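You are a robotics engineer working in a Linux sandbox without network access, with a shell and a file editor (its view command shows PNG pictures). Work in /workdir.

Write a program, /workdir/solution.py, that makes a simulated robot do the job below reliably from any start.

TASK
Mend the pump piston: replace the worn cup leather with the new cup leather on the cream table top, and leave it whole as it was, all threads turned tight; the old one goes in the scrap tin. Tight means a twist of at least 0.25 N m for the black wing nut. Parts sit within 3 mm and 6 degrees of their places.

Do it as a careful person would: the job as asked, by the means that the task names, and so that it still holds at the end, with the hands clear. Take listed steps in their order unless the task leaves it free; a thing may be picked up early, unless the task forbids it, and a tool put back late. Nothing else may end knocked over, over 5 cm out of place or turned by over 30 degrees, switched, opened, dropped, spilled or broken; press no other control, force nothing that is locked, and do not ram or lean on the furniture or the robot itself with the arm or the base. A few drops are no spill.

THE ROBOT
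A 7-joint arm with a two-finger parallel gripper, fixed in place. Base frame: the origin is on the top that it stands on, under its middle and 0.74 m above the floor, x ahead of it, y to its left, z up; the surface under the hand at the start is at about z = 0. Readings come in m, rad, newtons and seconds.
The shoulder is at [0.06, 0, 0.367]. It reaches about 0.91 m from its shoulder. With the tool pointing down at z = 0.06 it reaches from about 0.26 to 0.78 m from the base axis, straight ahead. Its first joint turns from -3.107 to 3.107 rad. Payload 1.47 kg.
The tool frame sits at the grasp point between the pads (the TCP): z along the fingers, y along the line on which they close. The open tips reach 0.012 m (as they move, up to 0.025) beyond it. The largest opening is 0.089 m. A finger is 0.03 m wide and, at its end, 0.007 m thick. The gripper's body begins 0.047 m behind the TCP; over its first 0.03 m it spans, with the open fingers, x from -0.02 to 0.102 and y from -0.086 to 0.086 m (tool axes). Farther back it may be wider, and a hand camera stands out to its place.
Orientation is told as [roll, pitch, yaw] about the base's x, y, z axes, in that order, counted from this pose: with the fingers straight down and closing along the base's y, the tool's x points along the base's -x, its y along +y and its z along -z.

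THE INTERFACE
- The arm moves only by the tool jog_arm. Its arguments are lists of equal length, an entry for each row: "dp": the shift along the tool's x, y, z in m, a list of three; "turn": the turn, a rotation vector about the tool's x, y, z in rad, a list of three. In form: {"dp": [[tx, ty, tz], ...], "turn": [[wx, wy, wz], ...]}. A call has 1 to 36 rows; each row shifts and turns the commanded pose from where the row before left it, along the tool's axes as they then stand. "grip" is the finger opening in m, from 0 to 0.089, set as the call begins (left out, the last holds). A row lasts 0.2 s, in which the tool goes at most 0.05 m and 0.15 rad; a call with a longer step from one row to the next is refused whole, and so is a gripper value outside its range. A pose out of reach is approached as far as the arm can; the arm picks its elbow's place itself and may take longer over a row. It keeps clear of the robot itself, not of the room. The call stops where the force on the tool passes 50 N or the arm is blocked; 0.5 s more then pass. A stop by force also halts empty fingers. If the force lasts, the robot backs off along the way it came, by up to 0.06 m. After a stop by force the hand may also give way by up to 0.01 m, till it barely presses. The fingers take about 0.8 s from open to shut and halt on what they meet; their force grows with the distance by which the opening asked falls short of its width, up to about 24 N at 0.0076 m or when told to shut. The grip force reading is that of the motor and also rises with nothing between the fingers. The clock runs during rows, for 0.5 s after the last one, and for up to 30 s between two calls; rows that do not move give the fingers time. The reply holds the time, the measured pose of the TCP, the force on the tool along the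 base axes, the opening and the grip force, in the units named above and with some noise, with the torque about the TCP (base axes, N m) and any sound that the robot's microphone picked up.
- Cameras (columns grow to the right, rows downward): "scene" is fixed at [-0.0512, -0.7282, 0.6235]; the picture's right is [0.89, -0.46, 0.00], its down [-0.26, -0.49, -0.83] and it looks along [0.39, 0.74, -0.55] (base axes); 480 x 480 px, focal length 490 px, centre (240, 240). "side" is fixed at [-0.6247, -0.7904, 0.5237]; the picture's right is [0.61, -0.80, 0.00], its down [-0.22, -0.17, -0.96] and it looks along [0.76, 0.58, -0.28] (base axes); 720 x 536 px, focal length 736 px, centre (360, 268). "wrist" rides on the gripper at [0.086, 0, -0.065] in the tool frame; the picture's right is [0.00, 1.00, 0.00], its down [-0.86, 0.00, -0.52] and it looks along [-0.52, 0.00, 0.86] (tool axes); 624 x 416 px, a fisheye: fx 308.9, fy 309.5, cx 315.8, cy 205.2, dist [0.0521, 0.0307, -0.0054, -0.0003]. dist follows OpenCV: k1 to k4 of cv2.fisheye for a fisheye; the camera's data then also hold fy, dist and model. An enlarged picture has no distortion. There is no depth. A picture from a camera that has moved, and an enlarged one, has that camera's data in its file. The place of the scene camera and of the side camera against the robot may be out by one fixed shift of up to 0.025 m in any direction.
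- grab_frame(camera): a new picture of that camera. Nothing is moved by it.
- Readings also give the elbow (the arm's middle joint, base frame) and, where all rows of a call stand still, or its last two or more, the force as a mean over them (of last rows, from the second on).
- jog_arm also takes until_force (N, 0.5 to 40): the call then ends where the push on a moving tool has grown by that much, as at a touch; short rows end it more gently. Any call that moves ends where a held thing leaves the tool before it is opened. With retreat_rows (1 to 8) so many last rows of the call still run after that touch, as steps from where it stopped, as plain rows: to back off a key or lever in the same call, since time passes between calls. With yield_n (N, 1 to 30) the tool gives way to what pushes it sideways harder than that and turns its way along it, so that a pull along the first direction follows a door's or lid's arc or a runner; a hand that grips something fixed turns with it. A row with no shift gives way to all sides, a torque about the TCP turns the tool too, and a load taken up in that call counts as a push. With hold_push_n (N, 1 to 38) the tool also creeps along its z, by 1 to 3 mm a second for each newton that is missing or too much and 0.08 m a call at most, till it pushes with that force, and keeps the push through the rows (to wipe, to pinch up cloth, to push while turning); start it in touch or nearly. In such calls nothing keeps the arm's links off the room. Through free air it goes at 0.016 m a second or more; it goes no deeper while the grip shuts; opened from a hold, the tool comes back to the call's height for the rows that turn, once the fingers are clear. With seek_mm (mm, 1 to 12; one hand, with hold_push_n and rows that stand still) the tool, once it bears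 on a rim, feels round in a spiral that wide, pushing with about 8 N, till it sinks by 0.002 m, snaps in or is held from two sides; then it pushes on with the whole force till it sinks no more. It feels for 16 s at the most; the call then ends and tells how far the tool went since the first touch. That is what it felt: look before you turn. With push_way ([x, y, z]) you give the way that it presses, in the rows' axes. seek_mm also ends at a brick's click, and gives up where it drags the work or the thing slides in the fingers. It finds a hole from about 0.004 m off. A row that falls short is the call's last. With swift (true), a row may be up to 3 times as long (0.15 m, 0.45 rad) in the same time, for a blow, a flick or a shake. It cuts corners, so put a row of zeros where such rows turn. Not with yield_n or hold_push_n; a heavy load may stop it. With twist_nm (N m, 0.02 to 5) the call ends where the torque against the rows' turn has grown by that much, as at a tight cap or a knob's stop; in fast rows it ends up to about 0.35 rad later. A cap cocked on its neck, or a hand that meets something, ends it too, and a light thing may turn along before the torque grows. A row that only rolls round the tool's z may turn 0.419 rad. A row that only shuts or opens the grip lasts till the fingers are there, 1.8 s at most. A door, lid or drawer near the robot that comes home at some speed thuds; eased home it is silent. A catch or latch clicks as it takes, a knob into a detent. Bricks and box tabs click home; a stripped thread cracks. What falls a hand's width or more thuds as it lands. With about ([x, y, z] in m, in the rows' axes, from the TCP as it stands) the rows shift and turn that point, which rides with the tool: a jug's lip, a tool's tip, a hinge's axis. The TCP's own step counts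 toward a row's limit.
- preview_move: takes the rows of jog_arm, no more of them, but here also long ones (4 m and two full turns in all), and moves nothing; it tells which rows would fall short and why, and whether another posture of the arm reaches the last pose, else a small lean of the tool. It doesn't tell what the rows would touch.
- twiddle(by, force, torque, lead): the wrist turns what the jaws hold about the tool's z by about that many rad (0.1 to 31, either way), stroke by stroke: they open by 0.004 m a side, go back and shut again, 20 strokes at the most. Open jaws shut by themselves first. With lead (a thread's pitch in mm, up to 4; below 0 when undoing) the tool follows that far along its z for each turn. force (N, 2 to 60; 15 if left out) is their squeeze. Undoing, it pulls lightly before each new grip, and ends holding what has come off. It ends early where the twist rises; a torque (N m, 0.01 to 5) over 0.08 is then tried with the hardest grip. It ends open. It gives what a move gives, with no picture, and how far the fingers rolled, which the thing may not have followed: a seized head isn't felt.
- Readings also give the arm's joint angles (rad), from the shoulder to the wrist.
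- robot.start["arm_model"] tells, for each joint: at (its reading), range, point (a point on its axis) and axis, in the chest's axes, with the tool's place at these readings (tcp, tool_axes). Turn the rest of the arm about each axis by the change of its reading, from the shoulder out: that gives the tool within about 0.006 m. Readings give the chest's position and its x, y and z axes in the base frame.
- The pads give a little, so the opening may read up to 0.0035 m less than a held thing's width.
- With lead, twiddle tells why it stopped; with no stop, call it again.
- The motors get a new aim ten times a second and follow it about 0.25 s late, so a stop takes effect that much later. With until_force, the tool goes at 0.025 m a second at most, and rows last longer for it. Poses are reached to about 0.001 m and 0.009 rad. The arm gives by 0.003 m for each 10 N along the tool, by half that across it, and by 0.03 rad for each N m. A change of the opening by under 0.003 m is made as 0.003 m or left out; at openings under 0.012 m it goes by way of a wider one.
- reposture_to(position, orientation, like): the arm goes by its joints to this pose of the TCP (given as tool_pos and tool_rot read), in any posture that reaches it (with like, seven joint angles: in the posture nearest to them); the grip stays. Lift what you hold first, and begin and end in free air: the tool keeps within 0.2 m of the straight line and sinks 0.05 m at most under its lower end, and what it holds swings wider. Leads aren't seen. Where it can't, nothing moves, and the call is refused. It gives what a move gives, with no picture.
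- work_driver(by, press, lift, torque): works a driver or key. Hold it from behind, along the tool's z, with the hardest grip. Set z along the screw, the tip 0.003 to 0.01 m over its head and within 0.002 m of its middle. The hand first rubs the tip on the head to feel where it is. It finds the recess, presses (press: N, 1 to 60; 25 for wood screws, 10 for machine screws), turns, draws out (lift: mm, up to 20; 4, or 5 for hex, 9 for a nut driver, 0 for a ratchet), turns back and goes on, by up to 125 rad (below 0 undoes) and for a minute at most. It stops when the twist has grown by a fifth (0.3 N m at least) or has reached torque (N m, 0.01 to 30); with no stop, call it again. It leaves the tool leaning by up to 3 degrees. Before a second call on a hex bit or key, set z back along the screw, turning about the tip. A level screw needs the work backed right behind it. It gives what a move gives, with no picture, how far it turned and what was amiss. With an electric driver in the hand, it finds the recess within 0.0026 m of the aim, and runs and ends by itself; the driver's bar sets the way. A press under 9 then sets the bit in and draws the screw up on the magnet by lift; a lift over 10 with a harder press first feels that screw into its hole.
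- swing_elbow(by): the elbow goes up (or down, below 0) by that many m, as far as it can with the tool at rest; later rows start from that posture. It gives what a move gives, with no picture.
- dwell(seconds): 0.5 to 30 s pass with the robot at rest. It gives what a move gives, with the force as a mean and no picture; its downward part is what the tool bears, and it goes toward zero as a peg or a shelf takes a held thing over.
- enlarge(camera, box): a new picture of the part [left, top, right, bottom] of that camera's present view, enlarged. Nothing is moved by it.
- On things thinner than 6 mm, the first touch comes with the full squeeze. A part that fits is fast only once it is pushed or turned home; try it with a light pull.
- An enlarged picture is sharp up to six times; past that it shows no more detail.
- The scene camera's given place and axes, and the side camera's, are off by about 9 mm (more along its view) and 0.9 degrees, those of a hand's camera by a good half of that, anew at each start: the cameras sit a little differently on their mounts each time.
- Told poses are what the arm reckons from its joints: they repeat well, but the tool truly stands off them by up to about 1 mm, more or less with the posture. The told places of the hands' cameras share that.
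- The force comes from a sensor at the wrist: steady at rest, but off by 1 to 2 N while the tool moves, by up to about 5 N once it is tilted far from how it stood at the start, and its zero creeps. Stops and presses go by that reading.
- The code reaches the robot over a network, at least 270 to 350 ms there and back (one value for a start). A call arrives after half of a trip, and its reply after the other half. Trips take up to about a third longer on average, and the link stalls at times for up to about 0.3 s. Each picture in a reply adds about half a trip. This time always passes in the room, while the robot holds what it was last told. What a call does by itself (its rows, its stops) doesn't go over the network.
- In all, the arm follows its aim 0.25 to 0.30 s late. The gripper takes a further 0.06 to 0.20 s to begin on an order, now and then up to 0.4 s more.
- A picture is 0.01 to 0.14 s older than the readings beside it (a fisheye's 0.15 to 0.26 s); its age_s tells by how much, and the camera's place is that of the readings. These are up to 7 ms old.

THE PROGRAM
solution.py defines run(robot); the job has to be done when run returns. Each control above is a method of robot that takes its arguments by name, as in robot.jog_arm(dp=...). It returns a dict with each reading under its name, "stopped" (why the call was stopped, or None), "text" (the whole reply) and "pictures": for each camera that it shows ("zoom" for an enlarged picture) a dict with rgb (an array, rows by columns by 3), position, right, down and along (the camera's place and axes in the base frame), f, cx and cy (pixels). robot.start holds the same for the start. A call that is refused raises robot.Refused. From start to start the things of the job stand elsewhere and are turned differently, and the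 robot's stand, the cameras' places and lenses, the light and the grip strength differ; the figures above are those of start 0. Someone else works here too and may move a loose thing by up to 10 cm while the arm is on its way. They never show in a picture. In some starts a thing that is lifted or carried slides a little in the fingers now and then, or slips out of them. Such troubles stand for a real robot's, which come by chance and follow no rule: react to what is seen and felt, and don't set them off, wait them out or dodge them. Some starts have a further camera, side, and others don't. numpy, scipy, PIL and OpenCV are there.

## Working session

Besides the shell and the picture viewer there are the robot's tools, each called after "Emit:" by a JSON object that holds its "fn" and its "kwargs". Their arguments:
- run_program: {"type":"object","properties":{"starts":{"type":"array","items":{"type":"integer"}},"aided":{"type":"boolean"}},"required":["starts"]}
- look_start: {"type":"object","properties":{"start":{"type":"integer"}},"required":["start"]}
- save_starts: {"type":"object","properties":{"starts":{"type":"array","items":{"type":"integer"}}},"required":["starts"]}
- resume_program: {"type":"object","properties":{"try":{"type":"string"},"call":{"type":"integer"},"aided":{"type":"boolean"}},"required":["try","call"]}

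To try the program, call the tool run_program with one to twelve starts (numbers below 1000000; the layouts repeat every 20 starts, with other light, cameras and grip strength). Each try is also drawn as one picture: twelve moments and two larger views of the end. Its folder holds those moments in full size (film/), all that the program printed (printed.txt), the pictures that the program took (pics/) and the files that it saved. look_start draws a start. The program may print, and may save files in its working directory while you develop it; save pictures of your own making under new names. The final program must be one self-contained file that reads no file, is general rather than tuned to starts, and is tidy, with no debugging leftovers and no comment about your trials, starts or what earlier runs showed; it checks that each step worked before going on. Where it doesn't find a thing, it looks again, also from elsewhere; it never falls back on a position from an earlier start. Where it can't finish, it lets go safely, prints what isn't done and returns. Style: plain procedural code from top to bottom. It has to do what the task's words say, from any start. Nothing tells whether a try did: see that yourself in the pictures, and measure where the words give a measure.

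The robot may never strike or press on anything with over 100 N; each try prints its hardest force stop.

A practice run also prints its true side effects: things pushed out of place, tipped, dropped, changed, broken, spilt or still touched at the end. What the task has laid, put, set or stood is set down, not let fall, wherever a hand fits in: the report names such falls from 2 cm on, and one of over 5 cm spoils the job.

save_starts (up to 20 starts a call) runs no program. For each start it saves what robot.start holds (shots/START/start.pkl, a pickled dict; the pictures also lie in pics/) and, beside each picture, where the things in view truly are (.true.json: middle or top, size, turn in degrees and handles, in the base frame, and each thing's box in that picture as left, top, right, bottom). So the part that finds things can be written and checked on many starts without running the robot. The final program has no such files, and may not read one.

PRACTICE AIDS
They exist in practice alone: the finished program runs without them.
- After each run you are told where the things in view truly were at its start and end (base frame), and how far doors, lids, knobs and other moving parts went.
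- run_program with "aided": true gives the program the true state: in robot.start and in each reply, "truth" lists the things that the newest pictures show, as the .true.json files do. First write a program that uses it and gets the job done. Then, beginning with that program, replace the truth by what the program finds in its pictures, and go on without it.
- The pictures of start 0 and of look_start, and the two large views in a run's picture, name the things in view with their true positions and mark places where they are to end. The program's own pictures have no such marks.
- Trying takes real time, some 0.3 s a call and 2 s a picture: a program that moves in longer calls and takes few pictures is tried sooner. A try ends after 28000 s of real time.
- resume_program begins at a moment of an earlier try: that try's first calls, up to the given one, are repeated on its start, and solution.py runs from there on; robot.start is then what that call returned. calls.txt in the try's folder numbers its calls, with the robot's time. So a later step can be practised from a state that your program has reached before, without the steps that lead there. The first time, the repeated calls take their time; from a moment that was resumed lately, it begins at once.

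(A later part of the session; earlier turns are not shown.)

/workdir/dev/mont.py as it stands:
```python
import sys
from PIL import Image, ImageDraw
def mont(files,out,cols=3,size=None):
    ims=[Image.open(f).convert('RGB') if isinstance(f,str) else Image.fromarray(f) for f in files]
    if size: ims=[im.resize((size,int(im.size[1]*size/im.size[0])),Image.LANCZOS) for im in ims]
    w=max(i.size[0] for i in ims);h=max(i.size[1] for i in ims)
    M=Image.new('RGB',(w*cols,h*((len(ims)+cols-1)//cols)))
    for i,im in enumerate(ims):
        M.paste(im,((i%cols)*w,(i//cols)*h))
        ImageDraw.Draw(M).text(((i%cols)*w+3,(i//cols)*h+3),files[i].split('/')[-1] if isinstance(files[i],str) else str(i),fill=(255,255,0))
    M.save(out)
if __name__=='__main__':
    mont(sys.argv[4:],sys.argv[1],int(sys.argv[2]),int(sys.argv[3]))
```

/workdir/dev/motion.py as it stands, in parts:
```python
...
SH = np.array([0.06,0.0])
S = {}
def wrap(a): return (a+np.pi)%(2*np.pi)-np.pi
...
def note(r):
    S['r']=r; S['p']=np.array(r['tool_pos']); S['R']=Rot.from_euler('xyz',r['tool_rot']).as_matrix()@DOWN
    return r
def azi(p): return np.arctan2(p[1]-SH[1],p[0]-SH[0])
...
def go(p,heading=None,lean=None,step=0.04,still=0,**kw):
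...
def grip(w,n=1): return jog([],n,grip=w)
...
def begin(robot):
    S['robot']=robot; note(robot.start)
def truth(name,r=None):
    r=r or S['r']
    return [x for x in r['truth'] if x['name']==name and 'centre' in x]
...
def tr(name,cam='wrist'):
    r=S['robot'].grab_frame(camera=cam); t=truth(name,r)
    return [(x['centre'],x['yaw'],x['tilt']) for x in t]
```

```bash
cd /workdir; cat $(ls -d runs/* | tail -1)/printed.txt | cut -c1-220
```

```text
repost t 5.0 p [0.2838, -0.1997, 0.4198] rot [0.003, 0.004, -2.298] F [0.2, 0.0, 0.0] M [0.0, 0.03, 0.0] w 0.0887 0.0 q [-0.702, -0.616, -0.021, 2.325, -0.01, 1.431, -1.56] 
time: 5.0
tool_pos: [0.2838, -0.1997, 0.4198]
tool_rot: [0.003, 0.004, -2.298]
force: [0.2, 0.0, 0.0]
ft_torque: [0.0, 0.03, 0.0]
gripper_width: 0.0887
grasp_force: 0.0
joint angles: [-0.702, -0.616, -0.021, 2.325, -0.01, 1.431, -1.56]
elbow: [-0.0382, 0.081, 0.636]
chest position: [-0.0, 0.0001, 0.3668]
chest axes: [[1.0, 0.0, 0.0], [0.0, 1.0, 0.0], [0.0, 0.0, 1.0]]
heading 0.8435806535857933 0.8419416003422657 0.00400001499990795
 t 9.8 p [0.3387, -0.2506, 0.2] rot [0.002, -0.003, 1.962] F [0.3, -0.3, -0.3] M [0.03, 0.03, -0.01] w 0.0452 0.0 q [-1.021, -0.103, 0.291, 2.557, 0.045, 0.688, 0.414] 
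at t 11.4 p [0.3406, -0.2502, 0.1259] rot [0.002, 0.0, 1.964] F [0.3, -0.3, 0.4] M [0.04, 0.04, 0.01] w 0.0452 0.0 q [-1.007, 0.124, 0.269, 2.592, -0.084, 0.433, 0.513] 
shut t 12.9 p [0.3401, -0.2495, 0.126] rot [0.002, 0.0, 1.964] F [0.1, -0.11, -0.01] M [-0.02, 0.02, 0.02] w 0.0212 23.9 q [-1.007, 0.122, 0.269, 2.595, -0.082, 0.433, 0.511] 
turned t 15.8 p [0.3397, -0.2489, 0.1267] rot [0.0, 0.0, -1.171] F [-1.61, 3.25, 2.29] M [0.02, -0.03, -0.03] w 0.0212 23.8 q [-1.447, 0.148, 0.686, 2.595, -0.222, 0.442, -2.536] 
pull t 17.4 p [0.3397, -0.2489, 0.1267] rot [0.0, 0.0, -1.173] F [0.41, 2.26, -5.19] M [0.04, -0.02, 0.02] w 0.0212 23.5 q [-1.445, 0.148, 0.684, 2.594, -0.22, 0.443, -2.534] 
0 [([0.34, -0.25, 0.109], 90.0, 0)] 19.725608825683594
at t 25.1 p [0.3404, -0.2496, 0.1268] rot [0.0, 0.002, 1.97] F [-0.1, 0.0, 0.0] M [0.0, -0.02, 0.0] w 0.068 0.1 q [-0.979, 0.117, 0.243, 2.595, -0.07, 0.433, 0.496] 
shut t 26.8 p [0.34, -0.2498, 0.1267] rot [0.002, 0.002, 1.97] F [-0.2, -0.12, 0.16] M [0.02, 0.0, -0.01] w 0.0212 23.9 q [-0.981, 0.117, 0.243, 2.595, -0.07, 0.433, 0.496] 
turned t 29.7 p [0.3396, -0.2488, 0.1278] rot [0.002, 0.002, -1.168] F [-0.94, 3.41, 2.04] M [0.03, -0.03, -0.02] w 0.0212 24.1 q [-1.422, 0.141, 0.663, 2.595, -0.199, 0.445, -2.557] 
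pull t 31.4 p [0.3397, -0.2488, 0.1278] rot [0.0, 0.002, -1.171] F [1.11, 2.18, -4.84] M [0.03, 0.01, 0.03] w 0.0212 24.0 q [-1.421, 0.141, 0.661, 2.594, -0.199, 0.447, -2.553] 
1 [([0.34, -0.25, 0.11], -90.0, 0)] 36.744197845458984
at t 38.8 p [0.34, -0.2493, 0.1277] rot [0.002, 0.002, 1.964] F [0.5, -0.2, 0.0] M [0.01, 0.05, 0.0] w 0.0677 0.0 q [-0.967, 0.113, 0.232, 2.597, -0.068, 0.433, 0.503] 
shut t 40.5 p [0.3397, -0.2494, 0.1275] rot [0.002, 0.002, 1.964] F [-0.46, -0.41, 0.15] M [0.03, 0.02, -0.04] w 0.0212 23.8 q [-0.967, 0.113, 0.23, 2.597, -0.07, 0.435, 0.503] 
turned t 43.3 p [0.3394, -0.2492, 0.1282] rot [0.002, 0.0, -1.179] F [-0.6, -0.29, 0.5] M [0.05, 0.01, 0.04] w 0.0212 23.4 q [-1.408, 0.136, 0.651, 2.595, -0.19, 0.442, -2.553] 
pull t 45.0 p [0.3393, -0.2492, 0.1282] rot [0.002, 0.0, -1.182] F [2.02, -2.22, -6.1] M [-0.01, 0.01, 0.01] w 0.0212 23.7 q [-1.408, 0.136, 0.651, 2.597, -0.188, 0.442, -2.552] 
2 [([0.34, -0.25, 0.111], 90.0, 0)] 51.30116844177246
at t 51.9 p [0.3396, -0.2506, 0.1283] rot [0.004, 0.0, 1.97] F [0.1, -0.1, 0.2] M [0.01, 0.01, 0.0] w 0.068 0.1 q [-0.967, 0.113, 0.229, 2.594, -0.068, 0.44, 0.49] 
shut t 53.5 p [0.3403, -0.2504, 0.1282] rot [0.002, 0.001, 1.972] F [0.65, 0.23, 0.17] M [0.03, -0.04, 0.01] w 0.0212 23.3 q [-0.967, 0.113, 0.229, 2.594, -0.066, 0.438, 0.49] 
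turned t 56.4 p [0.3395, -0.2483, 0.1292] rot [-0.002, 0.011, -1.176] F [0.36, 4.86, 2.81] M [0.03, -0.02, -0.02] w 0.0212 23.9 q [-1.408, 0.136, 0.653, 2.588, -0.182, 0.461, -2.56] 
pull t 58.1 p [0.3395, -0.2483, 0.1292] rot [-0.004, 0.011, -1.176] F [1.56, 1.76, -4.31] M [0.03, 0.01, 0.01] w 0.0212 23.9 q [-1.407, 0.136, 0.653, 2.588, -0.182, 0.463, -2.559] 
3 [([0.34, -0.25, 0.111], -90.0, 0)] 65.8041136264801
at t 65.6 p [0.3398, -0.2499, 0.1289] rot [-0.003, 0.0, 1.968] F [0.1, -0.2, 0.2] M [0.03, 0.01, 0.01] w 0.068 0.0 q [-0.976, 0.11, 0.237, 2.597, -0.054, 0.438, 0.48] 
shut t 67.3 p [0.3401, -0.2504, 0.1296] rot [-0.002, 0.0, 1.968] F [-0.47, -0.11, 0.69] M [0.0, 0.02, 0.0] w 0.0212 24.3 q [-0.976, 0.11, 0.236, 2.594, -0.054, 0.442, 0.482] 
turned t 70.1 p [0.3396, -0.2486, 0.1303] rot [-0.003, 0.007, -1.171] F [-1.56, 3.45, 2.75] M [0.02, -0.03, -0.03] w 0.0212 24.3 q [-1.396, 0.129, 0.644, 2.59, -0.175, 0.461, -2.569] 
pull t 71.8 p [0.3395, -0.2486, 0.1303] rot [-0.002, 0.005, -1.171] F [0.64, 2.23, -4.31] M [0.03, 0.11, -0.04] w 0.0212 23.5 q [-1.396, 0.127, 0.642, 2.592, -0.171, 0.457, -2.573] 
4 [([0.34, -0.25, 0.112], 90.0, 0)] 79.84732580184937
at t 79.2 p [0.3392, -0.2501, 0.13] rot [0.0, 0.0, 1.963] F [0.0, -0.1, 0.0] M [0.01, 0.0, 0.0] w 0.0677 0.0 q [-0.976, 0.105, 0.237, 2.597, -0.058, 0.443, 0.489] 
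shut t 81.1 p [0.3399, -0.2498, 0.1304] rot [-0.002, 0.0, 1.965] F [0.88, 0.32, 0.01] M [0.02, -0.05, 0.01] w 0.0212 24.5 q [-0.976, 0.105, 0.237, 2.595, -0.056, 0.443, 0.489] 
turned t 84.2 p [0.3394, -0.2487, 0.1312] rot [0.004, 0.002, -1.173] F [-0.82, 2.93, 2.46] M [0.03, -0.06, -0.03] w 0.0212 24.0 q [-1.309, 0.115, 0.56, 2.597, -0.131, 0.45, -2.604] 
pull t 85.8 p [0.3395, -0.2487, 0.1312] rot [0.001, 0.002, -1.171] F [0.77, 2.25, -3.49] M [0.11, -0.14, -0.01] w 0.0212 23.8 q [-1.306, 0.115, 0.559, 2.597, -0.138, 0.45, -2.599] 
5 [([0.34, -0.25, 0.113], -90.0, 0)] 93.8569586277008
at t 93.1 p [0.34, -0.2496, 0.131] rot [0.003, 0.0, 1.969] F [-0.1, -0.1, 0.0] M [0.01, -0.02, 0.0] w 0.0677 0.1 q [-0.92, 0.101, 0.185, 2.595, -0.051, 0.449, 0.483] 
shut t 94.8 p [0.34, -0.2496, 0.1316] rot [0.0, 0.003, 1.967] F [-0.34, 0.35, 0.52] M [0.04, -0.03, 0.0] w 0.0212 23.8 q [-0.92, 0.098, 0.187, 2.597, -0.047, 0.447, 0.482] 
turned t 97.7 p [0.3397, -0.2491, 0.1326] rot [0.003, 0.002, -1.173] F [-2.81, 1.09, 1.62] M [-0.01, -0.03, -0.04] w 0.0212 23.5 q [-1.241, 0.106, 0.496, 2.597, -0.106, 0.454, -2.621] 
pull t 99.3 p [0.3398, -0.2491, 0.1326] rot [-0.002, 0.0, -1.171] F [-2.11, 0.03, -4.5] M [0.09, -0.07, 0.01] w 0.0212 23.9 q [-1.236, 0.105, 0.492, 2.597, -0.117, 0.454, -2.611] 
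6 [([0.34, -0.25, 0.114], 90.0, 0)] 107.96818566322327
at t 107.1 p [0.3397, -0.2498, 0.1326] rot [0.0, -0.002, 1.967] F [-0.1, -0.2, 0.0] M [0.03, -0.03, 0.0] w 0.0677 0.1 q [-0.883, 0.096, 0.148, 2.595, -0.03, 0.454, 0.468] 
shut t 108.8 p [0.3398, -0.2497, 0.1319] rot [-0.005, 0.004, 1.967] F [0.02, -0.01, -0.06] M [0.02, -0.02, 0.01] w 0.0212 23.1 q [-0.883, 0.096, 0.148, 2.601, -0.028, 0.442, 0.464] 
turned t 111.7 p [0.3395, -0.2488, 0.1328] rot [0.002, 0.002, -1.167] F [-1.2, 3.52, 1.87] M [0.03, -0.06, -0.02] w 0.0212 23.7 q [-1.196, 0.103, 0.452, 2.597, -0.098, 0.454, -2.63] 
pull t 113.3 p [0.3395, -0.2488, 0.1328] rot [0.0, 0.002, -1.169] F [0.77, 2.29, -4.24] M [0.02, -0.03, 0.04] w 0.0212 24.1 q [-1.194, 0.103, 0.452, 2.597, -0.099, 0.456, -2.627] 
7 [([0.34, -0.25, 0.115], -90.0, 0)] 122.47716903686523
at t 120.6 p [0.3401, -0.2499, 0.1341] rot [0.002, 0.005, 1.97] F [0.0, -0.1, 0.0] M [0.01, -0.01, 0.01] w 0.068 0.1 q [-0.85, 0.091, 0.119, 2.597, -0.033, 0.452, 0.469] 
shut t 122.3 p [0.3401, -0.2498, 0.1339] rot [0.002, 0.005, 1.97] F [-0.05, -0.18, 0.12] M [0.02, 0.0, 0.01] w 0.0212 23.5 q [-0.85, 0.091, 0.119, 2.597, -0.033, 0.452, 0.469] 
turned t 125.2 p [0.3396, -0.2486, 0.1348] rot [0.002, 0.004, -1.171] F [-1.24, 3.24, 2.35] M [0.05, -0.02, -0.03] w 0.0212 23.6 q [-1.162, 0.094, 0.421, 2.595, -0.08, 0.463, -2.641] 
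pull t 127.0 p [0.3396, -0.2486, 0.1348] rot [0.002, 0.004, -1.171] F [0.52, 2.31, -3.76] M [0.05, -0.04, 0.05] w 0.0212 23.6 q [-1.161, 0.094, 0.421, 2.595, -0.08, 0.463, -2.641] 
8 [([0.34, -0.25, 0.116], 90.0, 0)] 136.4137499332428
at t 134.3 p [0.3403, -0.2498, 0.1342] rot [0.002, 0.003, 1.969] F [0.0, -0.1, 0.0] M [0.01, 0.0, 0.01] w 0.0677 0.1 q [-0.838, 0.091, 0.108, 2.595, -0.031, 0.456, 0.469] 
shut t 136.0 p [0.3399, -0.2497, 0.1349] rot [-0.004, 0.0, 1.967] F [0.33, 0.16, 0.59] M [0.02, 0.01, 0.02] w 0.0212 24.5 q [-0.841, 0.087, 0.11, 2.595, -0.014, 0.457, 0.454] 
turned t 138.9 p [0.3397, -0.2488, 0.1357] rot [-0.002, 0.005, -1.171] F [-0.7, 3.33, 2.48] M [0.03, -0.02, -0.04] w 0.0212 23.7 q [-1.145, 0.093, 0.407, 2.592, -0.08, 0.471, -2.641] 
pull t 140.5 p [0.3396, -0.2488, 0.1357] rot [0.002, 0.003, -1.169] F [1.16, 2.12, -3.64] M [0.04, 0.09, -0.03] w 0.0212 23.3 q [-1.145, 0.091, 0.407, 2.595, -0.075, 0.466, -2.648] 
9 [([0.34, -0.25, 0.117], -89.0, 0)] 149.5502963066101
at t 147.8 p [0.3398, -0.2498, 0.1355] rot [-0.002, -0.002, 1.967] F [-0.1, -0.1, 0.2] M [0.01, -0.02, 0.0] w 0.068 0.1 q [-0.84, 0.086, 0.106, 2.595, -0.016, 0.463, 0.454] 
shut t 149.5 p [0.3404, -0.2504, 0.1353] rot [0.003, 0.003, 1.967] F [0.49, -0.16, 0.21] M [0.0, -0.01, 0.0] w 0.0212 23.5 q [-0.834, 0.087, 0.105, 2.594, -0.031, 0.459, 0.471] 
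turned t 152.4 p [0.3394, -0.2482, 0.136] rot [0.0, 0.002, -1.168] F [-0.62, 3.52, 2.62] M [0.17, -0.1, -0.03] w 0.0212 24.2 q [-1.129, 0.087, 0.391, 2.597, -0.073, 0.466, -2.648] 
pull t 154.0 p [0.3395, -0.2482, 0.136] rot [-0.002, 0.004, -1.169] F [-1.03, 2.58, -2.05] M [0.13, -0.13, 0.02] w 0.0212 23.7 q [-1.127, 0.087, 0.391, 2.597, -0.073, 0.468, -2.646] 
10 [([0.34, -0.25, 0.118], 91.0, 0)] 163.23023867607117
at t 161.3 p [0.3398, -0.2507, 0.1366] rot [0.005, 0.005, 1.967] F [-0.1, -0.1, 0.1] M [0.01, -0.03, 0.0] w 0.0677 0.1 q [-0.826, 0.082, 0.094, 2.595, -0.031, 0.464, 0.469] 
shut t 162.9 p [0.3401, -0.2504, 0.1365] rot [0.004, 0.005, 1.968] F [0.6, 0.19, 0.2] M [0.03, -0.05, 0.0] w 0.0212 23.5 q [-0.826, 0.082, 0.094, 2.595, -0.03, 0.463, 0.469] 
turned t 165.8 p [0.3391, -0.2481, 0.1377] rot [0.002, -0.002, -1.168] F [-0.12, 4.69, 2.86] M [0.19, -0.11, -0.02] w 0.0212 24.3 q [-0.969, 0.077, 0.237, 2.601, -0.038, 0.466, -2.672] 
pull t 167.5 p [0.3392, -0.2481, 0.1377] rot [0.0, 0.0, -1.168] F [0.65, 4.01, -1.82] M [0.14, -0.14, -0.02] w 0.0212 24.1 q [-0.969, 0.077, 0.236, 2.601, -0.04, 0.468, -2.67] 
11 [([0.34, -0.25, 0.118], -89.0, 0)] 175.4722137451172
up t 169.8 p [0.3388, -0.2473, 0.1426] rot [-0.004, 0.002, -1.166] F [6.01, 0.05, -15.35] M [0.03, -0.1, 0.02] w 0.0212 23.8 q [-0.965, 0.059, 0.237, 2.599, -0.035, 0.489, -2.676] 
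[([0.34, -0.25, 0.118], -89.0, 0)]
```

```bash
cd /workdir; cat >> dev/motion.py <<'EOF'
def rel(rows,**kw):
    return note(S['robot'].jog_arm(dp=[list(map(float,r[:3])) for r in rows],turn=[[0,0,float(r[3]) if len(r)>3 else 0.0] for r in rows],**kw))
Z=[0,0,0]
def ext(w): return 0.012+np.sqrt(0.055**2-(0.035465-0.0445+w/2)**2)-0.042039
def show(r,tag=''):
    print(tag,r['time'],r['tool_pos'],r['tool_rot'],'F',r.get('mean force',r['force']),'M',r['ft_torque'],'w',r['gripper_width'],r['stopped'] or '')
LOG=[]
def snap(tag,box=None,cam='wrist'):
    r=S['robot'].enlarge(camera=cam,box=box) if box else S['robot'].grab_frame(camera=cam)
    pic=list(r['pictures'].values())[0]
    LOG.append(dict(tag=tag,pic=pic,p=S['p'],R=S['R'],w=S['r']['gripper_width'],truth=r.get('truth')))
    pickle.dump(LOG[-1],open('snap_%03d_%s.pkl'%(len(LOG),tag),'wb'))
    return r
def exact(p,h,lean=0,**kw):
    r=go(p,h,lean,**kw)
    if np.linalg.norm(S['p']-p)>0.0006: r=go(p,h,lean)
    return r
EOF
cat dev/motion.py > solution.py; cat >> solution.py <<'EOF'
HAND=[190,150,440,400]
def run(robot):
    begin(robot)
    t0=time.time()
    c=np.array(truth('valve cage')[0]['centre']); wy=np.radians(truth('black wing nut')[0]['yaw'])
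    a=azi(c)
    p=np.array([SH[0]+0.3*np.cos(a),0.3*np.sin(a),0.42])
    r=note(robot.reposture_to(position=p.tolist(),orientation=[0,0,wrap(a+np.pi/2+np.pi)],like=[a,-0.4,0,2.2,0,1.4,-np.pi/2]))
    h=wy+np.pi/8
    while h<a-np.pi+0.3: h+=np.pi
    while h>a+0.3: h-=np.pi
    r=go([c[0],c[1],0.2],h,0,grip=0.045); show(r)
    z=0.1255
    exact([c[0],c[1],z],h,step=0.02)
    for k in range(24):
        r=rel([Z]+[[0,0,-0.000875/8,-np.pi/8]]*8+[[0,0,-0.003]]+[Z]*3,grip=0.0); show(r,'pull%d'%k)
        if r['mean force'][2]>-3: break
        z+=0.000875
        r=rel([Z,[0,0,0.003]]+[[0,0,0,np.pi/8]]*8,grip=0.068)
        if np.linalg.norm(S['p']-[c[0],c[1],z])>0.001: show(go([c[0],c[1],z],h,0),'fix')
    print(tr('black wing nut'))
    r=rel([[0,0,-0.002]]*5+[Z]*3); show(r,'up')
    r=go(S['p']+[0,0,0.02])
    print(tr('black wing nut'))
    snap('nut_held',HAND)
    go([0.36,-0.09,0.16],0,0)
    go([0.36,-0.09,0.035],0,0)
    r=go([0.36,-0.09,0.02],0,0,until_force=4,step=0.003); show(r,'down')
    r=grip(0.045); go(S['p']+[0,0,0.12])
    print(tr('black wing nut'))
    for name,zb,zt,w,spot in [('iron keeper',0.074,0.087,0.046,[0.33,-0.40]),('cup leather',0.070,0.0755,0.056,[0.22,-0.33]),('brass spacer',0.044,0.057,0.046,[0.2,-0.44]),('worn cup leather',0.04,0.0475,0.056,[0.242,0.02])]:
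        h=a-1.5
        go([c[0],c[1],0.17],h,0,grip=w+0.016)
        snap('stack_'+name.split()[0],[170,60,460,350])
        exact([c[0],c[1],zt+ext(w)+0.012],h,step=0.02)
        r=go([c[0],c[1],zt+ext(w)],h,0,until_force=5,step=0.004); show(r,'at '+name)
        r=grip(0.0,3); show(r,'shut')
        r=rel([[0,0,-0.005]]*int((0.135-zb)/0.005)+[Z]*3); show(r,'lifted')
        snap('held_'+name.split()[0],HAND); print(truth(name,LOG[-1]))
        hs=azi(spot)-1.5
        go([*spot,S['p'][2]],hs,0)
        go([*spot,zt-zb+ext(w)+0.012],hs,0)
        r=go([*spot,zt-zb+ext(w)-0.005],hs,0,until_force=4,step=0.003); show(r,'down')
        r=grip(w+0.016); go([*spot,0.11])
        snap('table_'+name.split()[0],[170,60,460,350]); print(truth(name,LOG[-1]))
        go([*spot,0.17])
    go([c[0],c[1],0.17],h,0,grip=0.07)
    snap('rod',[170,60,460,350])
    exact([c[0],c[1],0.075],h)
    r=go([c[0],c[1],0.055],h,0,until_force=3,step=0.002); show(r,'palm')
    go([c[0],c[1],0.15],h,0)
    grip(0.0)
    r=go([c[0],c[1],0.13],h,0,until_force=3,step=0.002); show(r,'rodtop')
    go([c[0],c[1],0.17],h,0)
    print(time.time()-t0)
EOF
```

```text
(no output)
```

Emit:
{"fn": "run_program", "kwargs": {"starts": [0], "aided": true}}

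```text
start 0: the program ran to its end; ended at 252 s after 111 calls; force stops 0; side effects: none; picture: runs/007_start0/film.png
truly, at the start (base frame, m): valve cage middle [0.34, -0.25, 0.028], turned -90.0 degrees; cup leather middle [0.221, -0.172, 0.008], turned 17.0 degrees; brass spacer middle [0.34, -0.25, 0.057], turned -90.0 degrees; cup leather middle [0.34, -0.25, 0.077], turned -90.0 degrees; iron keeper middle [0.34, -0.25, 0.086], turned -90.0 degrees; black wing nut middle [0.34, -0.25, 0.108], turned -90.0 degrees; worn cup leather middle [0.34, -0.25, 0.048], turned -90.0 degrees; scrap tin top [0.242, 0.02, 0.004], turned -86.0 degrees; pump piston leaflet middle [0.555, -0.252, 0.133], turned -97.0 degrees; scrap tin middle [0.242, 0.02, 0.018], turned -86.0 degrees
truly, at the end (base frame, m): valve cage middle [0.34, -0.25, 0.028], turned -90.0 degrees; cup leather middle [0.221, -0.172, 0.008], turned 17.0 degrees; brass spacer middle [0.201, -0.441, 0.013], turned -120.0 degrees; cup leather middle [0.22, -0.33, 0.008], turned -113.0 degrees; iron keeper middle [0.329, -0.401, 0.012], turned -104.0 degrees; black wing nut middle [0.36, -0.09, 0.01], turned -22.0 degrees; worn cup leather middle [0.243, 0.02, 0.012], turned -43.0 degrees; scrap tin top [0.242, 0.02, 0.004], turned -86.0 degrees; pump piston leaflet middle [0.555, -0.252, 0.133], turned -97.0 degrees; scrap tin middle [0.242, 0.02, 0.018], turned -86.0 degrees
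: 0, 'foot_top_z': [0.0, 0.015]}, {'name': 'cup leather', 'centre': [0.22, -0.33, 0.008], 'size': [0.056, 0.056, 0.015], 'yaw': -113.0, 'tilt': 0, 'foot_top_z': [0.0, 0.015]}]
at brass spacer 190.3 [0.3402, -0.2496, 0.0803] [0.0, 0.002, 0.91] F [-0.4, -0.1, 0.2] M [0.01, -0.05, 0.0] w 0.0619 
shut 192.2 [0.3406, -0.2498, 0.0801] [0.0, 0.002, 0.91] F [-0.03, -0.08, 0.34] M [0.01, -0.01, 0.01] w 0.0461 
lifted 197.2 [0.3404, -0.2494, 0.17] [0.0, 0.002, 0.91] F [-0.19, 0.05, -2.49] M [0.0, -0.03, 0.0] w 0.0461 
[{'name': 'brass spacer', 'centre': [0.341, -0.25, 0.147], 'size': [0.046, 0.046, 0.026], 'yaw': -90.0, 'tilt': 0, 'foot_top_z': [0.134, 0.16]}]
down 204.0 [0.2005, -0.4397, 0.036] [0.0, -0.002, 0.38] F [-0.1, 0.1, -2.4] M [-0.02, -0.01, 0.0] w 0.0461 stopped in row 6: the force on the tool changed by as much as was asked; the commanded pose now lies on the row's line, as far along as the tool got
[{'name': 'brass spacer', 'centre': [0.201, -0.441, 0.013], 'size': [0.046, 0.046, 0.026], 'yaw': -120.0, 'tilt': 0, 'foot_top_z': [0.0, 0.026]}]
at worn cup leather 216.2 [0.3399, -0.25, 0.069] [0.002, -0.003, 0.911] F [-0.2, 0.3, 0.4] M [-0.05, -0.02, 0.0] w 0.0716 
shut 218.0 [0.3396, -0.2498, 0.0697] [0.002, -0.003, 0.911] F [-0.53, 0.42, 0.96] M [-0.03, -0.03, 0.02] w 0.0504 
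lifted 223.3 [0.3405, -0.25, 0.164] [0.002, -0.005, 0.911] F [-0.18, 0.13, 0.0] M [-0.03, -0.03, 0.01] w 0.0504 
[{'name': 'worn cup leather', 'centre': [0.341, -0.25, 0.142], 'size': [0.056, 0.056, 0.015], 'yaw': -91.0, 'tilt': 0, 'foot_top_z': [0.134, 0.149]}]
down 232.1 [0.2419, 0.0201, 0.034] [0.002, -0.005, 1.75] F [-0.2, 0.1, 0.2] M [-0.02, -0.03, 0.0] w 0.0504 stopped in row 5: the force on the tool changed by as much as was asked; the commanded pose now lies on the row's line, as far along as the tool got
[{'name': 'worn cup leather', 'centre': [0.243, 0.02, 0.012], 'size': [0.056, 0.056, 0.015], 'yaw': -43.0, 'tilt': 0, 'foot_top_z': [0.004, 0.019]}]
palm 245.1 [0.3397, -0.25, 0.0659] [0.005, -0.004, 0.913] F [-0.9, 0.3, 0.9] M [-0.03, -0.07, 0.0] w 0.0688 stopped in row 7: the force on the tool changed by as much as was asked; the commanded pose now lies on the row's line, as far along as the tool got
rodtop 250.9 [0.3402, -0.2503, 0.1368] [0.002, 0.004, 0.913] F [-0.5, 0.2, 0.6] M [-0.01, -0.05, 0.0] w 0.0 stopped in row 9: the force on the tool changed by as much as was asked; the commanded pose now lies on the row's line, as far along as the tool got
237.80250239372253
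```

```bash
cd /workdir; cat $(ls -d runs/* | tail -1)/printed.txt | cut -c1-200
```

```text
 9.1 [0.3406, -0.2507, 0.1995] [-0.002, 0.0, 1.96] F [0.1, 0.1, 0.4] M [-0.02, 0.01, 0.01] w 0.0452 
pull0 15.8 [0.3398, -0.2491, 0.1263] [0.0, 0.0, -1.176] F [1.66, 1.69, -8.46] M [-0.03, 0.0, 0.04] w 0.0212 
pull1 24.2 [0.3397, -0.2487, 0.1268] [-0.003, 0.004, -1.175] F [1.36, 1.78, -7.52] M [0.13, -0.1, 0.01] w 0.0212 
pull2 32.6 [0.3394, -0.2484, 0.1277] [0.0, 0.004, -1.171] F [3.2, 0.4, -7.61] M [-0.05, -0.07, -0.03] w 0.0212 
pull3 40.6 [0.3394, -0.2483, 0.1288] [-0.002, 0.002, -1.176] F [0.91, 1.62, -7.59] M [0.16, -0.09, 0.04] w 0.0212 
pull4 49.0 [0.3395, -0.2489, 0.1293] [-0.002, 0.005, -1.174] F [1.47, 1.78, -7.62] M [0.0, -0.07, 0.0] w 0.0212 
pull5 57.5 [0.3396, -0.2485, 0.1303] [-0.002, 0.007, -1.176] F [1.69, 1.53, -7.33] M [0.04, -0.04, 0.03] w 0.0212 
pull6 65.5 [0.3395, -0.2485, 0.1314] [-0.002, 0.0, -1.177] F [1.13, 1.87, -6.7] M [0.16, -0.12, 0.04] w 0.0212 
pull7 73.9 [0.3395, -0.2486, 0.1321] [-0.003, 0.003, -1.176] F [0.51, 1.98, -6.85] M [0.15, -0.12, 0.03] w 0.0212 
pull8 82.1 [0.3397, -0.2489, 0.1326] [-0.003, 0.002, -1.174] F [1.04, 2.06, -6.45] M [0.14, -0.12, 0.0] w 0.0212 
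fix 87.5 [0.3406, -0.2494, 0.1334] [-0.003, 0.002, 1.972] F [-0.2, -0.1, 0.2] M [0.01, -0.03, 0.0] w 0.0677 
pull9 91.6 [0.3396, -0.2489, 0.1342] [0.003, 0.002, -1.172] F [-0.68, -1.12, -8.1] M [-0.01, 0.01, -0.01] w 0.0212 
pull10 100.5 [0.3398, -0.2493, 0.1354] [0.005, 0.002, -1.168] F [2.59, -2.98, -7.9] M [-0.07, -0.02, -0.03] w 0.0212 
fix 105.5 [0.3402, -0.251, 0.1355] [0.0, -0.002, 1.963] F [-0.1, -0.2, -0.2] M [0.03, -0.01, 0.0] w 0.068 
pull11 109.5 [0.3394, -0.2484, 0.1359] [0.0, 0.007, -1.173] F [3.23, 2.09, -5.59] M [0.12, -0.02, -0.03] w 0.0212 
pull12 117.5 [0.3393, -0.2491, 0.1386] [0.005, 0.009, -1.175] F [1.08, 3.04, -0.86] M [0.1, -0.05, 0.01] w 0.0212 
[([0.34, -0.251, 0.121], 91.0, 1)]
up 120.5 [0.3395, -0.2512, 0.1496] [-0.002, 0.004, -1.176] F [-0.05, -0.04, -0.65] M [0.01, 0.0, 0.01] w 0.0212 
[([0.341, -0.252, 0.152], 90.0, 0)]
down 130.2 [0.3601, -0.0891, 0.0281] [0.003, -0.002, -3.137] F [-0.6, 0.0, 0.9] M [0.04, -0.02, 0.02] w 0.0212 stopped in row 4: the force on the tool changed by as much as was asked; the commanded po
[([0.36, -0.09, 0.01], -22.0, 0)]
at iron keeper 143.0 [0.3397, -0.2495, 0.1094] [0.0, -0.003, 0.916] F [0.1, -0.2, 0.1] M [0.03, 0.01, 0.0] w 0.0616 
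shut 144.9 [0.3397, -0.2494, 0.1096] [-0.002, 0.003, 0.908] F [-0.1, -0.09, 0.41] M [0.03, -0.02, 0.01] w 0.0461 
lifted 148.8 [0.3402, -0.249, 0.1694] [-0.002, 0.003, 0.908] F [-0.04, -0.11, -2.4] M [0.01, -0.01, 0.0] w 0.0461 
[{'name': 'iron keeper', 'centre': [0.34, -0.25, 0.146], 'size': [0.046, 0.046, 0.024], 'yaw': -90.0, 'tilt': 0, 'foot_top_z': [0.134, 0.158]}]
down 155.3 [0.3291, -0.3999, 0.0357] [0.003, 0.002, 0.665] F [0.0, 0.0, -2.2] M [0.0, -0.01, 0.0] w 0.0461 stopped in row 6: the force on the tool changed by as much as was asked; the commanded pose n
[{'name': 'iron keeper', 'centre': [0.329, -0.401, 0.012], 'size': [0.046, 0.046, 0.024], 'yaw': -104.0, 'tilt': 0, 'foot_top_z': [0.0, 0.024]}]
at cup leather 166.7 [0.3405, -0.2497, 0.0967] [-0.003, 0.002, 0.918] F [-0.1, 0.0, 0.2] M [0.0, -0.01, 0.01] w 0.0716 
shut 168.6 [0.3399, -0.2496, 0.0972] [0.0, 0.002, 0.918] F [-1.13, 0.87, 1.23] M [0.01, -0.01, 0.01] w 0.0508 
lifted 172.7 [0.3398, -0.2493, 0.1619] [-0.002, 0.0, 0.918] F [-0.21, 0.1, -0.21] M [-0.02, -0.02, 0.0] w 0.0508 
[{'name': 'cup leather', 'centre': [0.221, -0.172, 0.008], 'size': [0.056, 0.056, 0.015], 'yaw': 17.0, 'tilt': 0, 'foot_top_z': [0.0, 0.015]}, {'name': 'cup leather', 'centre': [0.34, -0.25, 0.142], '
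down 178.8 [0.2203, -0.3297, 0.0274] [0.002, 0.002, 0.527] F [-0.2, -0.1, 0.3] M [-0.02, -0.03, 0.0] w 0.0508 stopped in row 6: the force on the tool changed by as much as was asked; the commanded pos
[{'name': 'cup leather', 'centre': [0.221, -0.172, 0.008], 'size': [0.056, 0.056, 0.015], 'yaw': 17.0, 'tilt': 0, 'foot_top_z': [0.0, 0.015]}, {'name': 'cup leather', 'centre': [0.22, -0.33, 0.008], '
at brass spacer 190.3 [0.3402, -0.2496, 0.0803] [0.0, 0.002, 0.91] F [-0.4, -0.1, 0.2] M [0.01, -0.05, 0.0] w 0.0619 
shut 192.2 [0.3406, -0.2498, 0.0801] [0.0, 0.002, 0.91] F [-0.03, -0.08, 0.34] M [0.01, -0.01, 0.01] w 0.0461 
lifted 197.2 [0.3404, -0.2494, 0.17] [0.0, 0.002, 0.91] F [-0.19, 0.05, -2.49] M [0.0, -0.03, 0.0] w 0.0461 
[{'name': 'brass spacer', 'centre': [0.341, -0.25, 0.147], 'size': [0.046, 0.046, 0.026], 'yaw': -90.0, 'tilt': 0, 'foot_top_z': [0.134, 0.16]}]
down 204.0 [0.2005, -0.4397, 0.036] [0.0, -0.002, 0.38] F [-0.1, 0.1, -2.4] M [-0.02, -0.01, 0.0] w 0.0461 stopped in row 6: the force on the tool changed by as much as was asked; the commanded pose n
[{'name': 'brass spacer', 'centre': [0.201, -0.441, 0.013], 'size': [0.046, 0.046, 0.026], 'yaw': -120.0, 'tilt': 0, 'foot_top_z': [0.0, 0.026]}]
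at worn cup leather 216.2 [0.3399, -0.25, 0.069] [0.002, -0.003, 0.911] F [-0.2, 0.3, 0.4] M [-0.05, -0.02, 0.0] w 0.0716 
shut 218.0 [0.3396, -0.2498, 0.0697] [0.002, -0.003, 0.911] F [-0.53, 0.42, 0.96] M [-0.03, -0.03, 0.02] w 0.0504 
lifted 223.3 [0.3405, -0.25, 0.164] [0.002, -0.005, 0.911] F [-0.18, 0.13, 0.0] M [-0.03, -0.03, 0.01] w 0.0504 
[{'name': 'worn cup leather', 'centre': [0.341, -0.25, 0.142], 'size': [0.056, 0.056, 0.015], 'yaw': -91.0, 'tilt': 0, 'foot_top_z': [0.134, 0.149]}]
down 232.1 [0.2419, 0.0201, 0.034] [0.002, -0.005, 1.75] F [-0.2, 0.1, 0.2] M [-0.02, -0.03, 0.0] w 0.0504 stopped in row 5: the force on the tool changed by as much as was asked; the commanded pose n
[{'name': 'worn cup leather', 'centre': [0.243, 0.02, 0.012], 'size': [0.056, 0.056, 0.015], 'yaw': -43.0, 'tilt': 0, 'foot_top_z': [0.004, 0.019]}]
palm 245.1 [0.3397, -0.25, 0.0659] [0.005, -0.004, 0.913] F [-0.9, 0.3, 0.9] M [-0.03, -0.07, 0.0] w 0.0688 stopped in row 7: the force on the tool changed by as much as was asked; the commanded pose 
rodtop 250.9 [0.3402, -0.2503, 0.1368] [0.002, 0.004, 0.913] F [-0.5, 0.2, 0.6] M [-0.01, -0.05, 0.0] w 0.0 stopped in row 9: the force on the tool changed by as much as was asked; the commanded pose 
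237.80250239372253
```

```bash
cd /workdir; ls runs/007_start0; python3 dev/mont.py /tmp/a.png 4 500 runs/007_start0/pics/*zoom*.png
```

```text
calls.txt
film
film.png
pics
printed.txt
snap_001_nut_held.pkl
snap_002_stack_iron.pkl
snap_003_held_iron.pkl
snap_004_table_iron.pkl
snap_005_stack_cup.pkl
snap_006_held_cup.pkl
snap_007_table_cup.pkl
snap_008_stack_brass.pkl
snap_009_held_brass.pkl
snap_010_table_brass.pkl
snap_011_stack_worn.pkl
snap_012_held_worn.pkl
snap_013_table_worn.pkl
snap_014_rod.pkl
solution.py
```

View /tmp/a.png

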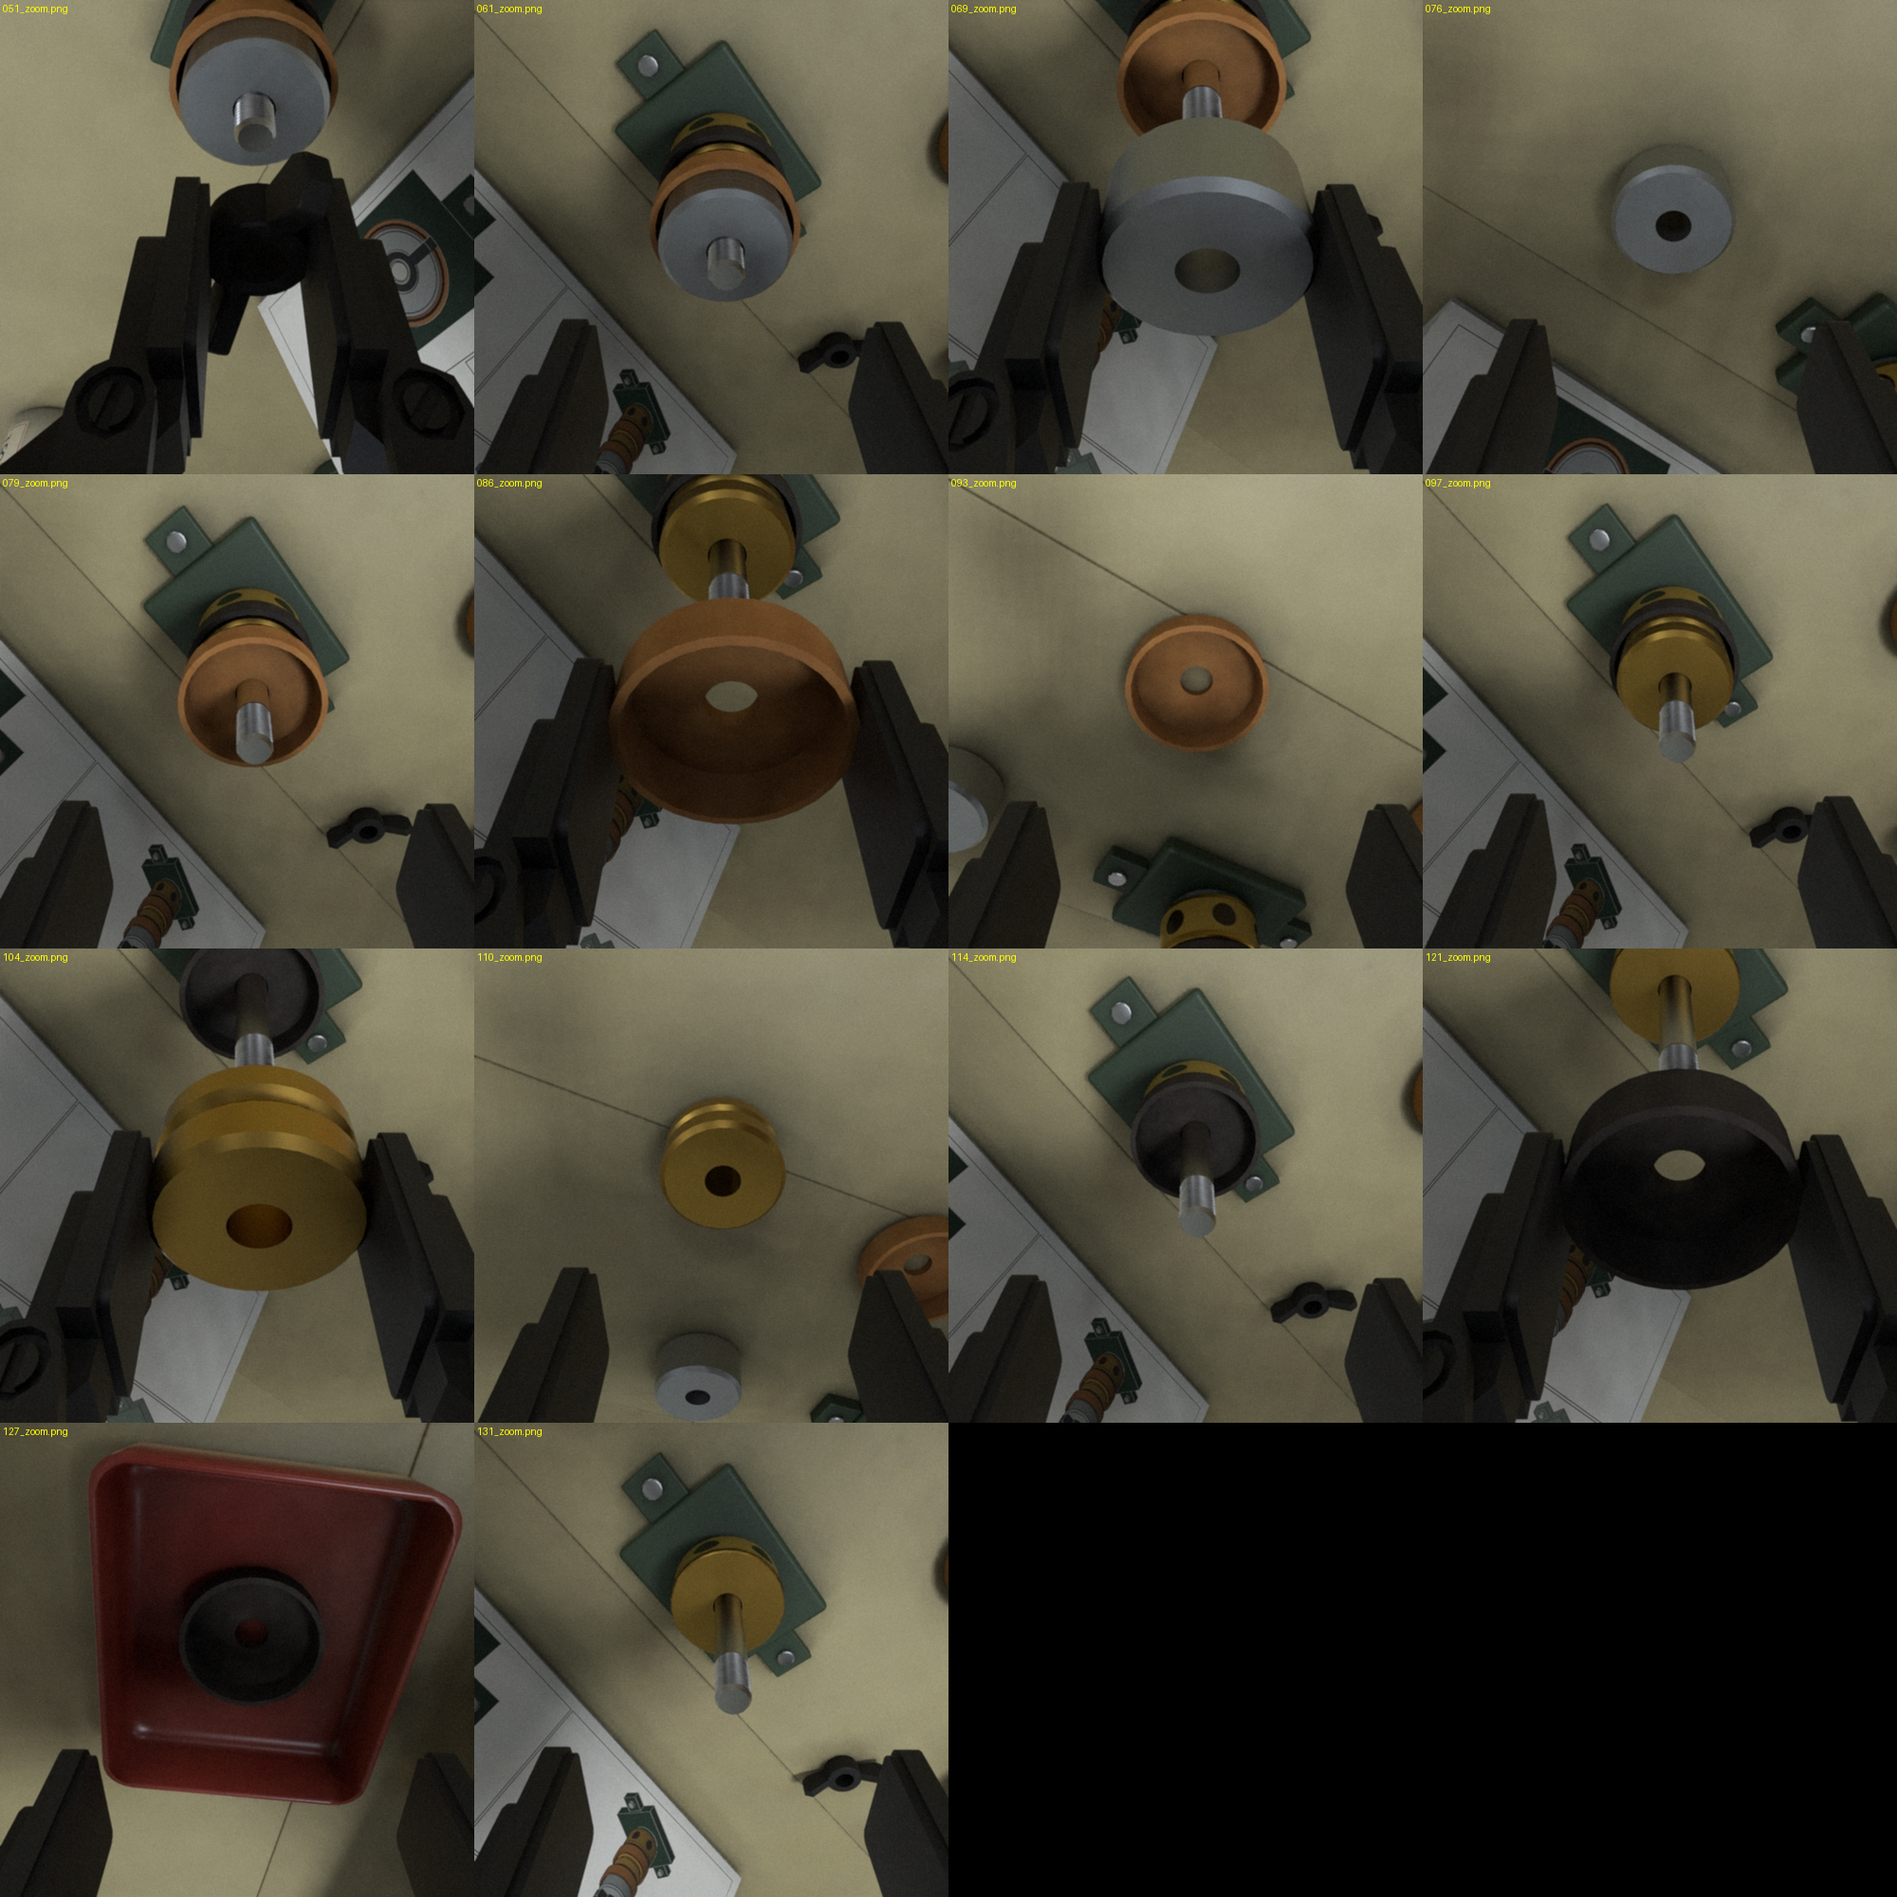

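```bash
cd /workdir; cat dev/motion.py > solution.py; cat >> solution.py <<'EOF'
HAND=[190,150,440,400]
def run(robot):
    begin(robot)
    c=np.array([0.34,-0.25]); a=azi(c)
    for name,zb,gz,w,spot,off in [('cup leather',0.04,0.0075,0.056,[0.221,-0.172],0.0),('brass spacer',0.044,0.013,0.046,[0.201,-0.441],0.001),('cup leather',0.070,0.0055,0.056,[0.22,-0.33],0.002),('iron keeper',0.074,0.013,0.046,[0.329,-0.401],0.003)]:
        hs=azi(spot)-1.0
        go([*spot,0.17],hs,0,grip=w+0.016)
        exact([*spot,gz+ext(w)+0.012],hs)
        r=go([*spot,gz+ext(w)],hs,0,until_force=5,step=0.004); show(r,'at '+name)
        r=grip(0.0 if w<0.05 else 0.050,3); show(r,'shut'); print(r['grasp_force'])
        dz=S['p'][2]
        go([*spot,0.125+dz])
        h=a-1.0
        go([*c,0.125+dz],h,0)
        snap('held_'+name.split()[0],HAND); print([t['centre'] for t in truth(name,LOG[-1])])
        exact([c[0]+off,c[1],0.116+dz],h,step=0.02)
        r=rel([[0,0,0.002]]*7,until_force=4); show(r,'probe')
        if r['stopped']:
            r=rel([Z]*3,hold_push_n=8,seek_mm=5); show(r,'seek'); print(r['text'])
        n=int((S['p'][2]-zb-dz+0.004)/0.004)+1
        r=rel([[0,0,0.004]]*n,until_force=8); show(r,'seat'); print('seat err',S['p'][2]-zb-dz)
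        r=grip(w+0.016); go([*c,0.17])
        print(tr(name))
    spot=[0.36,-0.09]
    h=np.radians(-22)-np.pi/8-np.pi/2*0
    go([*spot,0.17],h,0,grip=0.05)
    snap('nut_table',[170,60,460,350])
    exact([*spot,0.04],h); r=go([*spot,0.0275],h,0,until_force=5,step=0.004); show(r,'at nut')
    r=grip(0.0,3); show(r,'shut'); dz=S['p'][2]
    go([*spot,0.125+dz]); h=a+2.6
    go([*c,0.125+dz],h,0); print(tr('black wing nut'))
    exact([c[0],c[1],0.116+dz],h,step=0.02)
    r=rel([[0,0,0.002]]*7,until_force=4); show(r,'probe'); print('nut foot',S['p'][2]-dz, tr('black wing nut'))
    r=rel([[0,0,0.002]]+[Z]*3); show(r,'push')
    for k in range(6):
        r=rel([[0,0,0.000875/8,np.pi/8]]*2+[Z]*2); show(r,'turn'); print(tr('black wing nut'))
        r=rel([[0,0,-0.005]]+[Z]*3); show(r,'pull')
        r=rel([[0,0,0.005]]+[Z]*3); show(r,'push')
EOF
```

```text
(no output)
```

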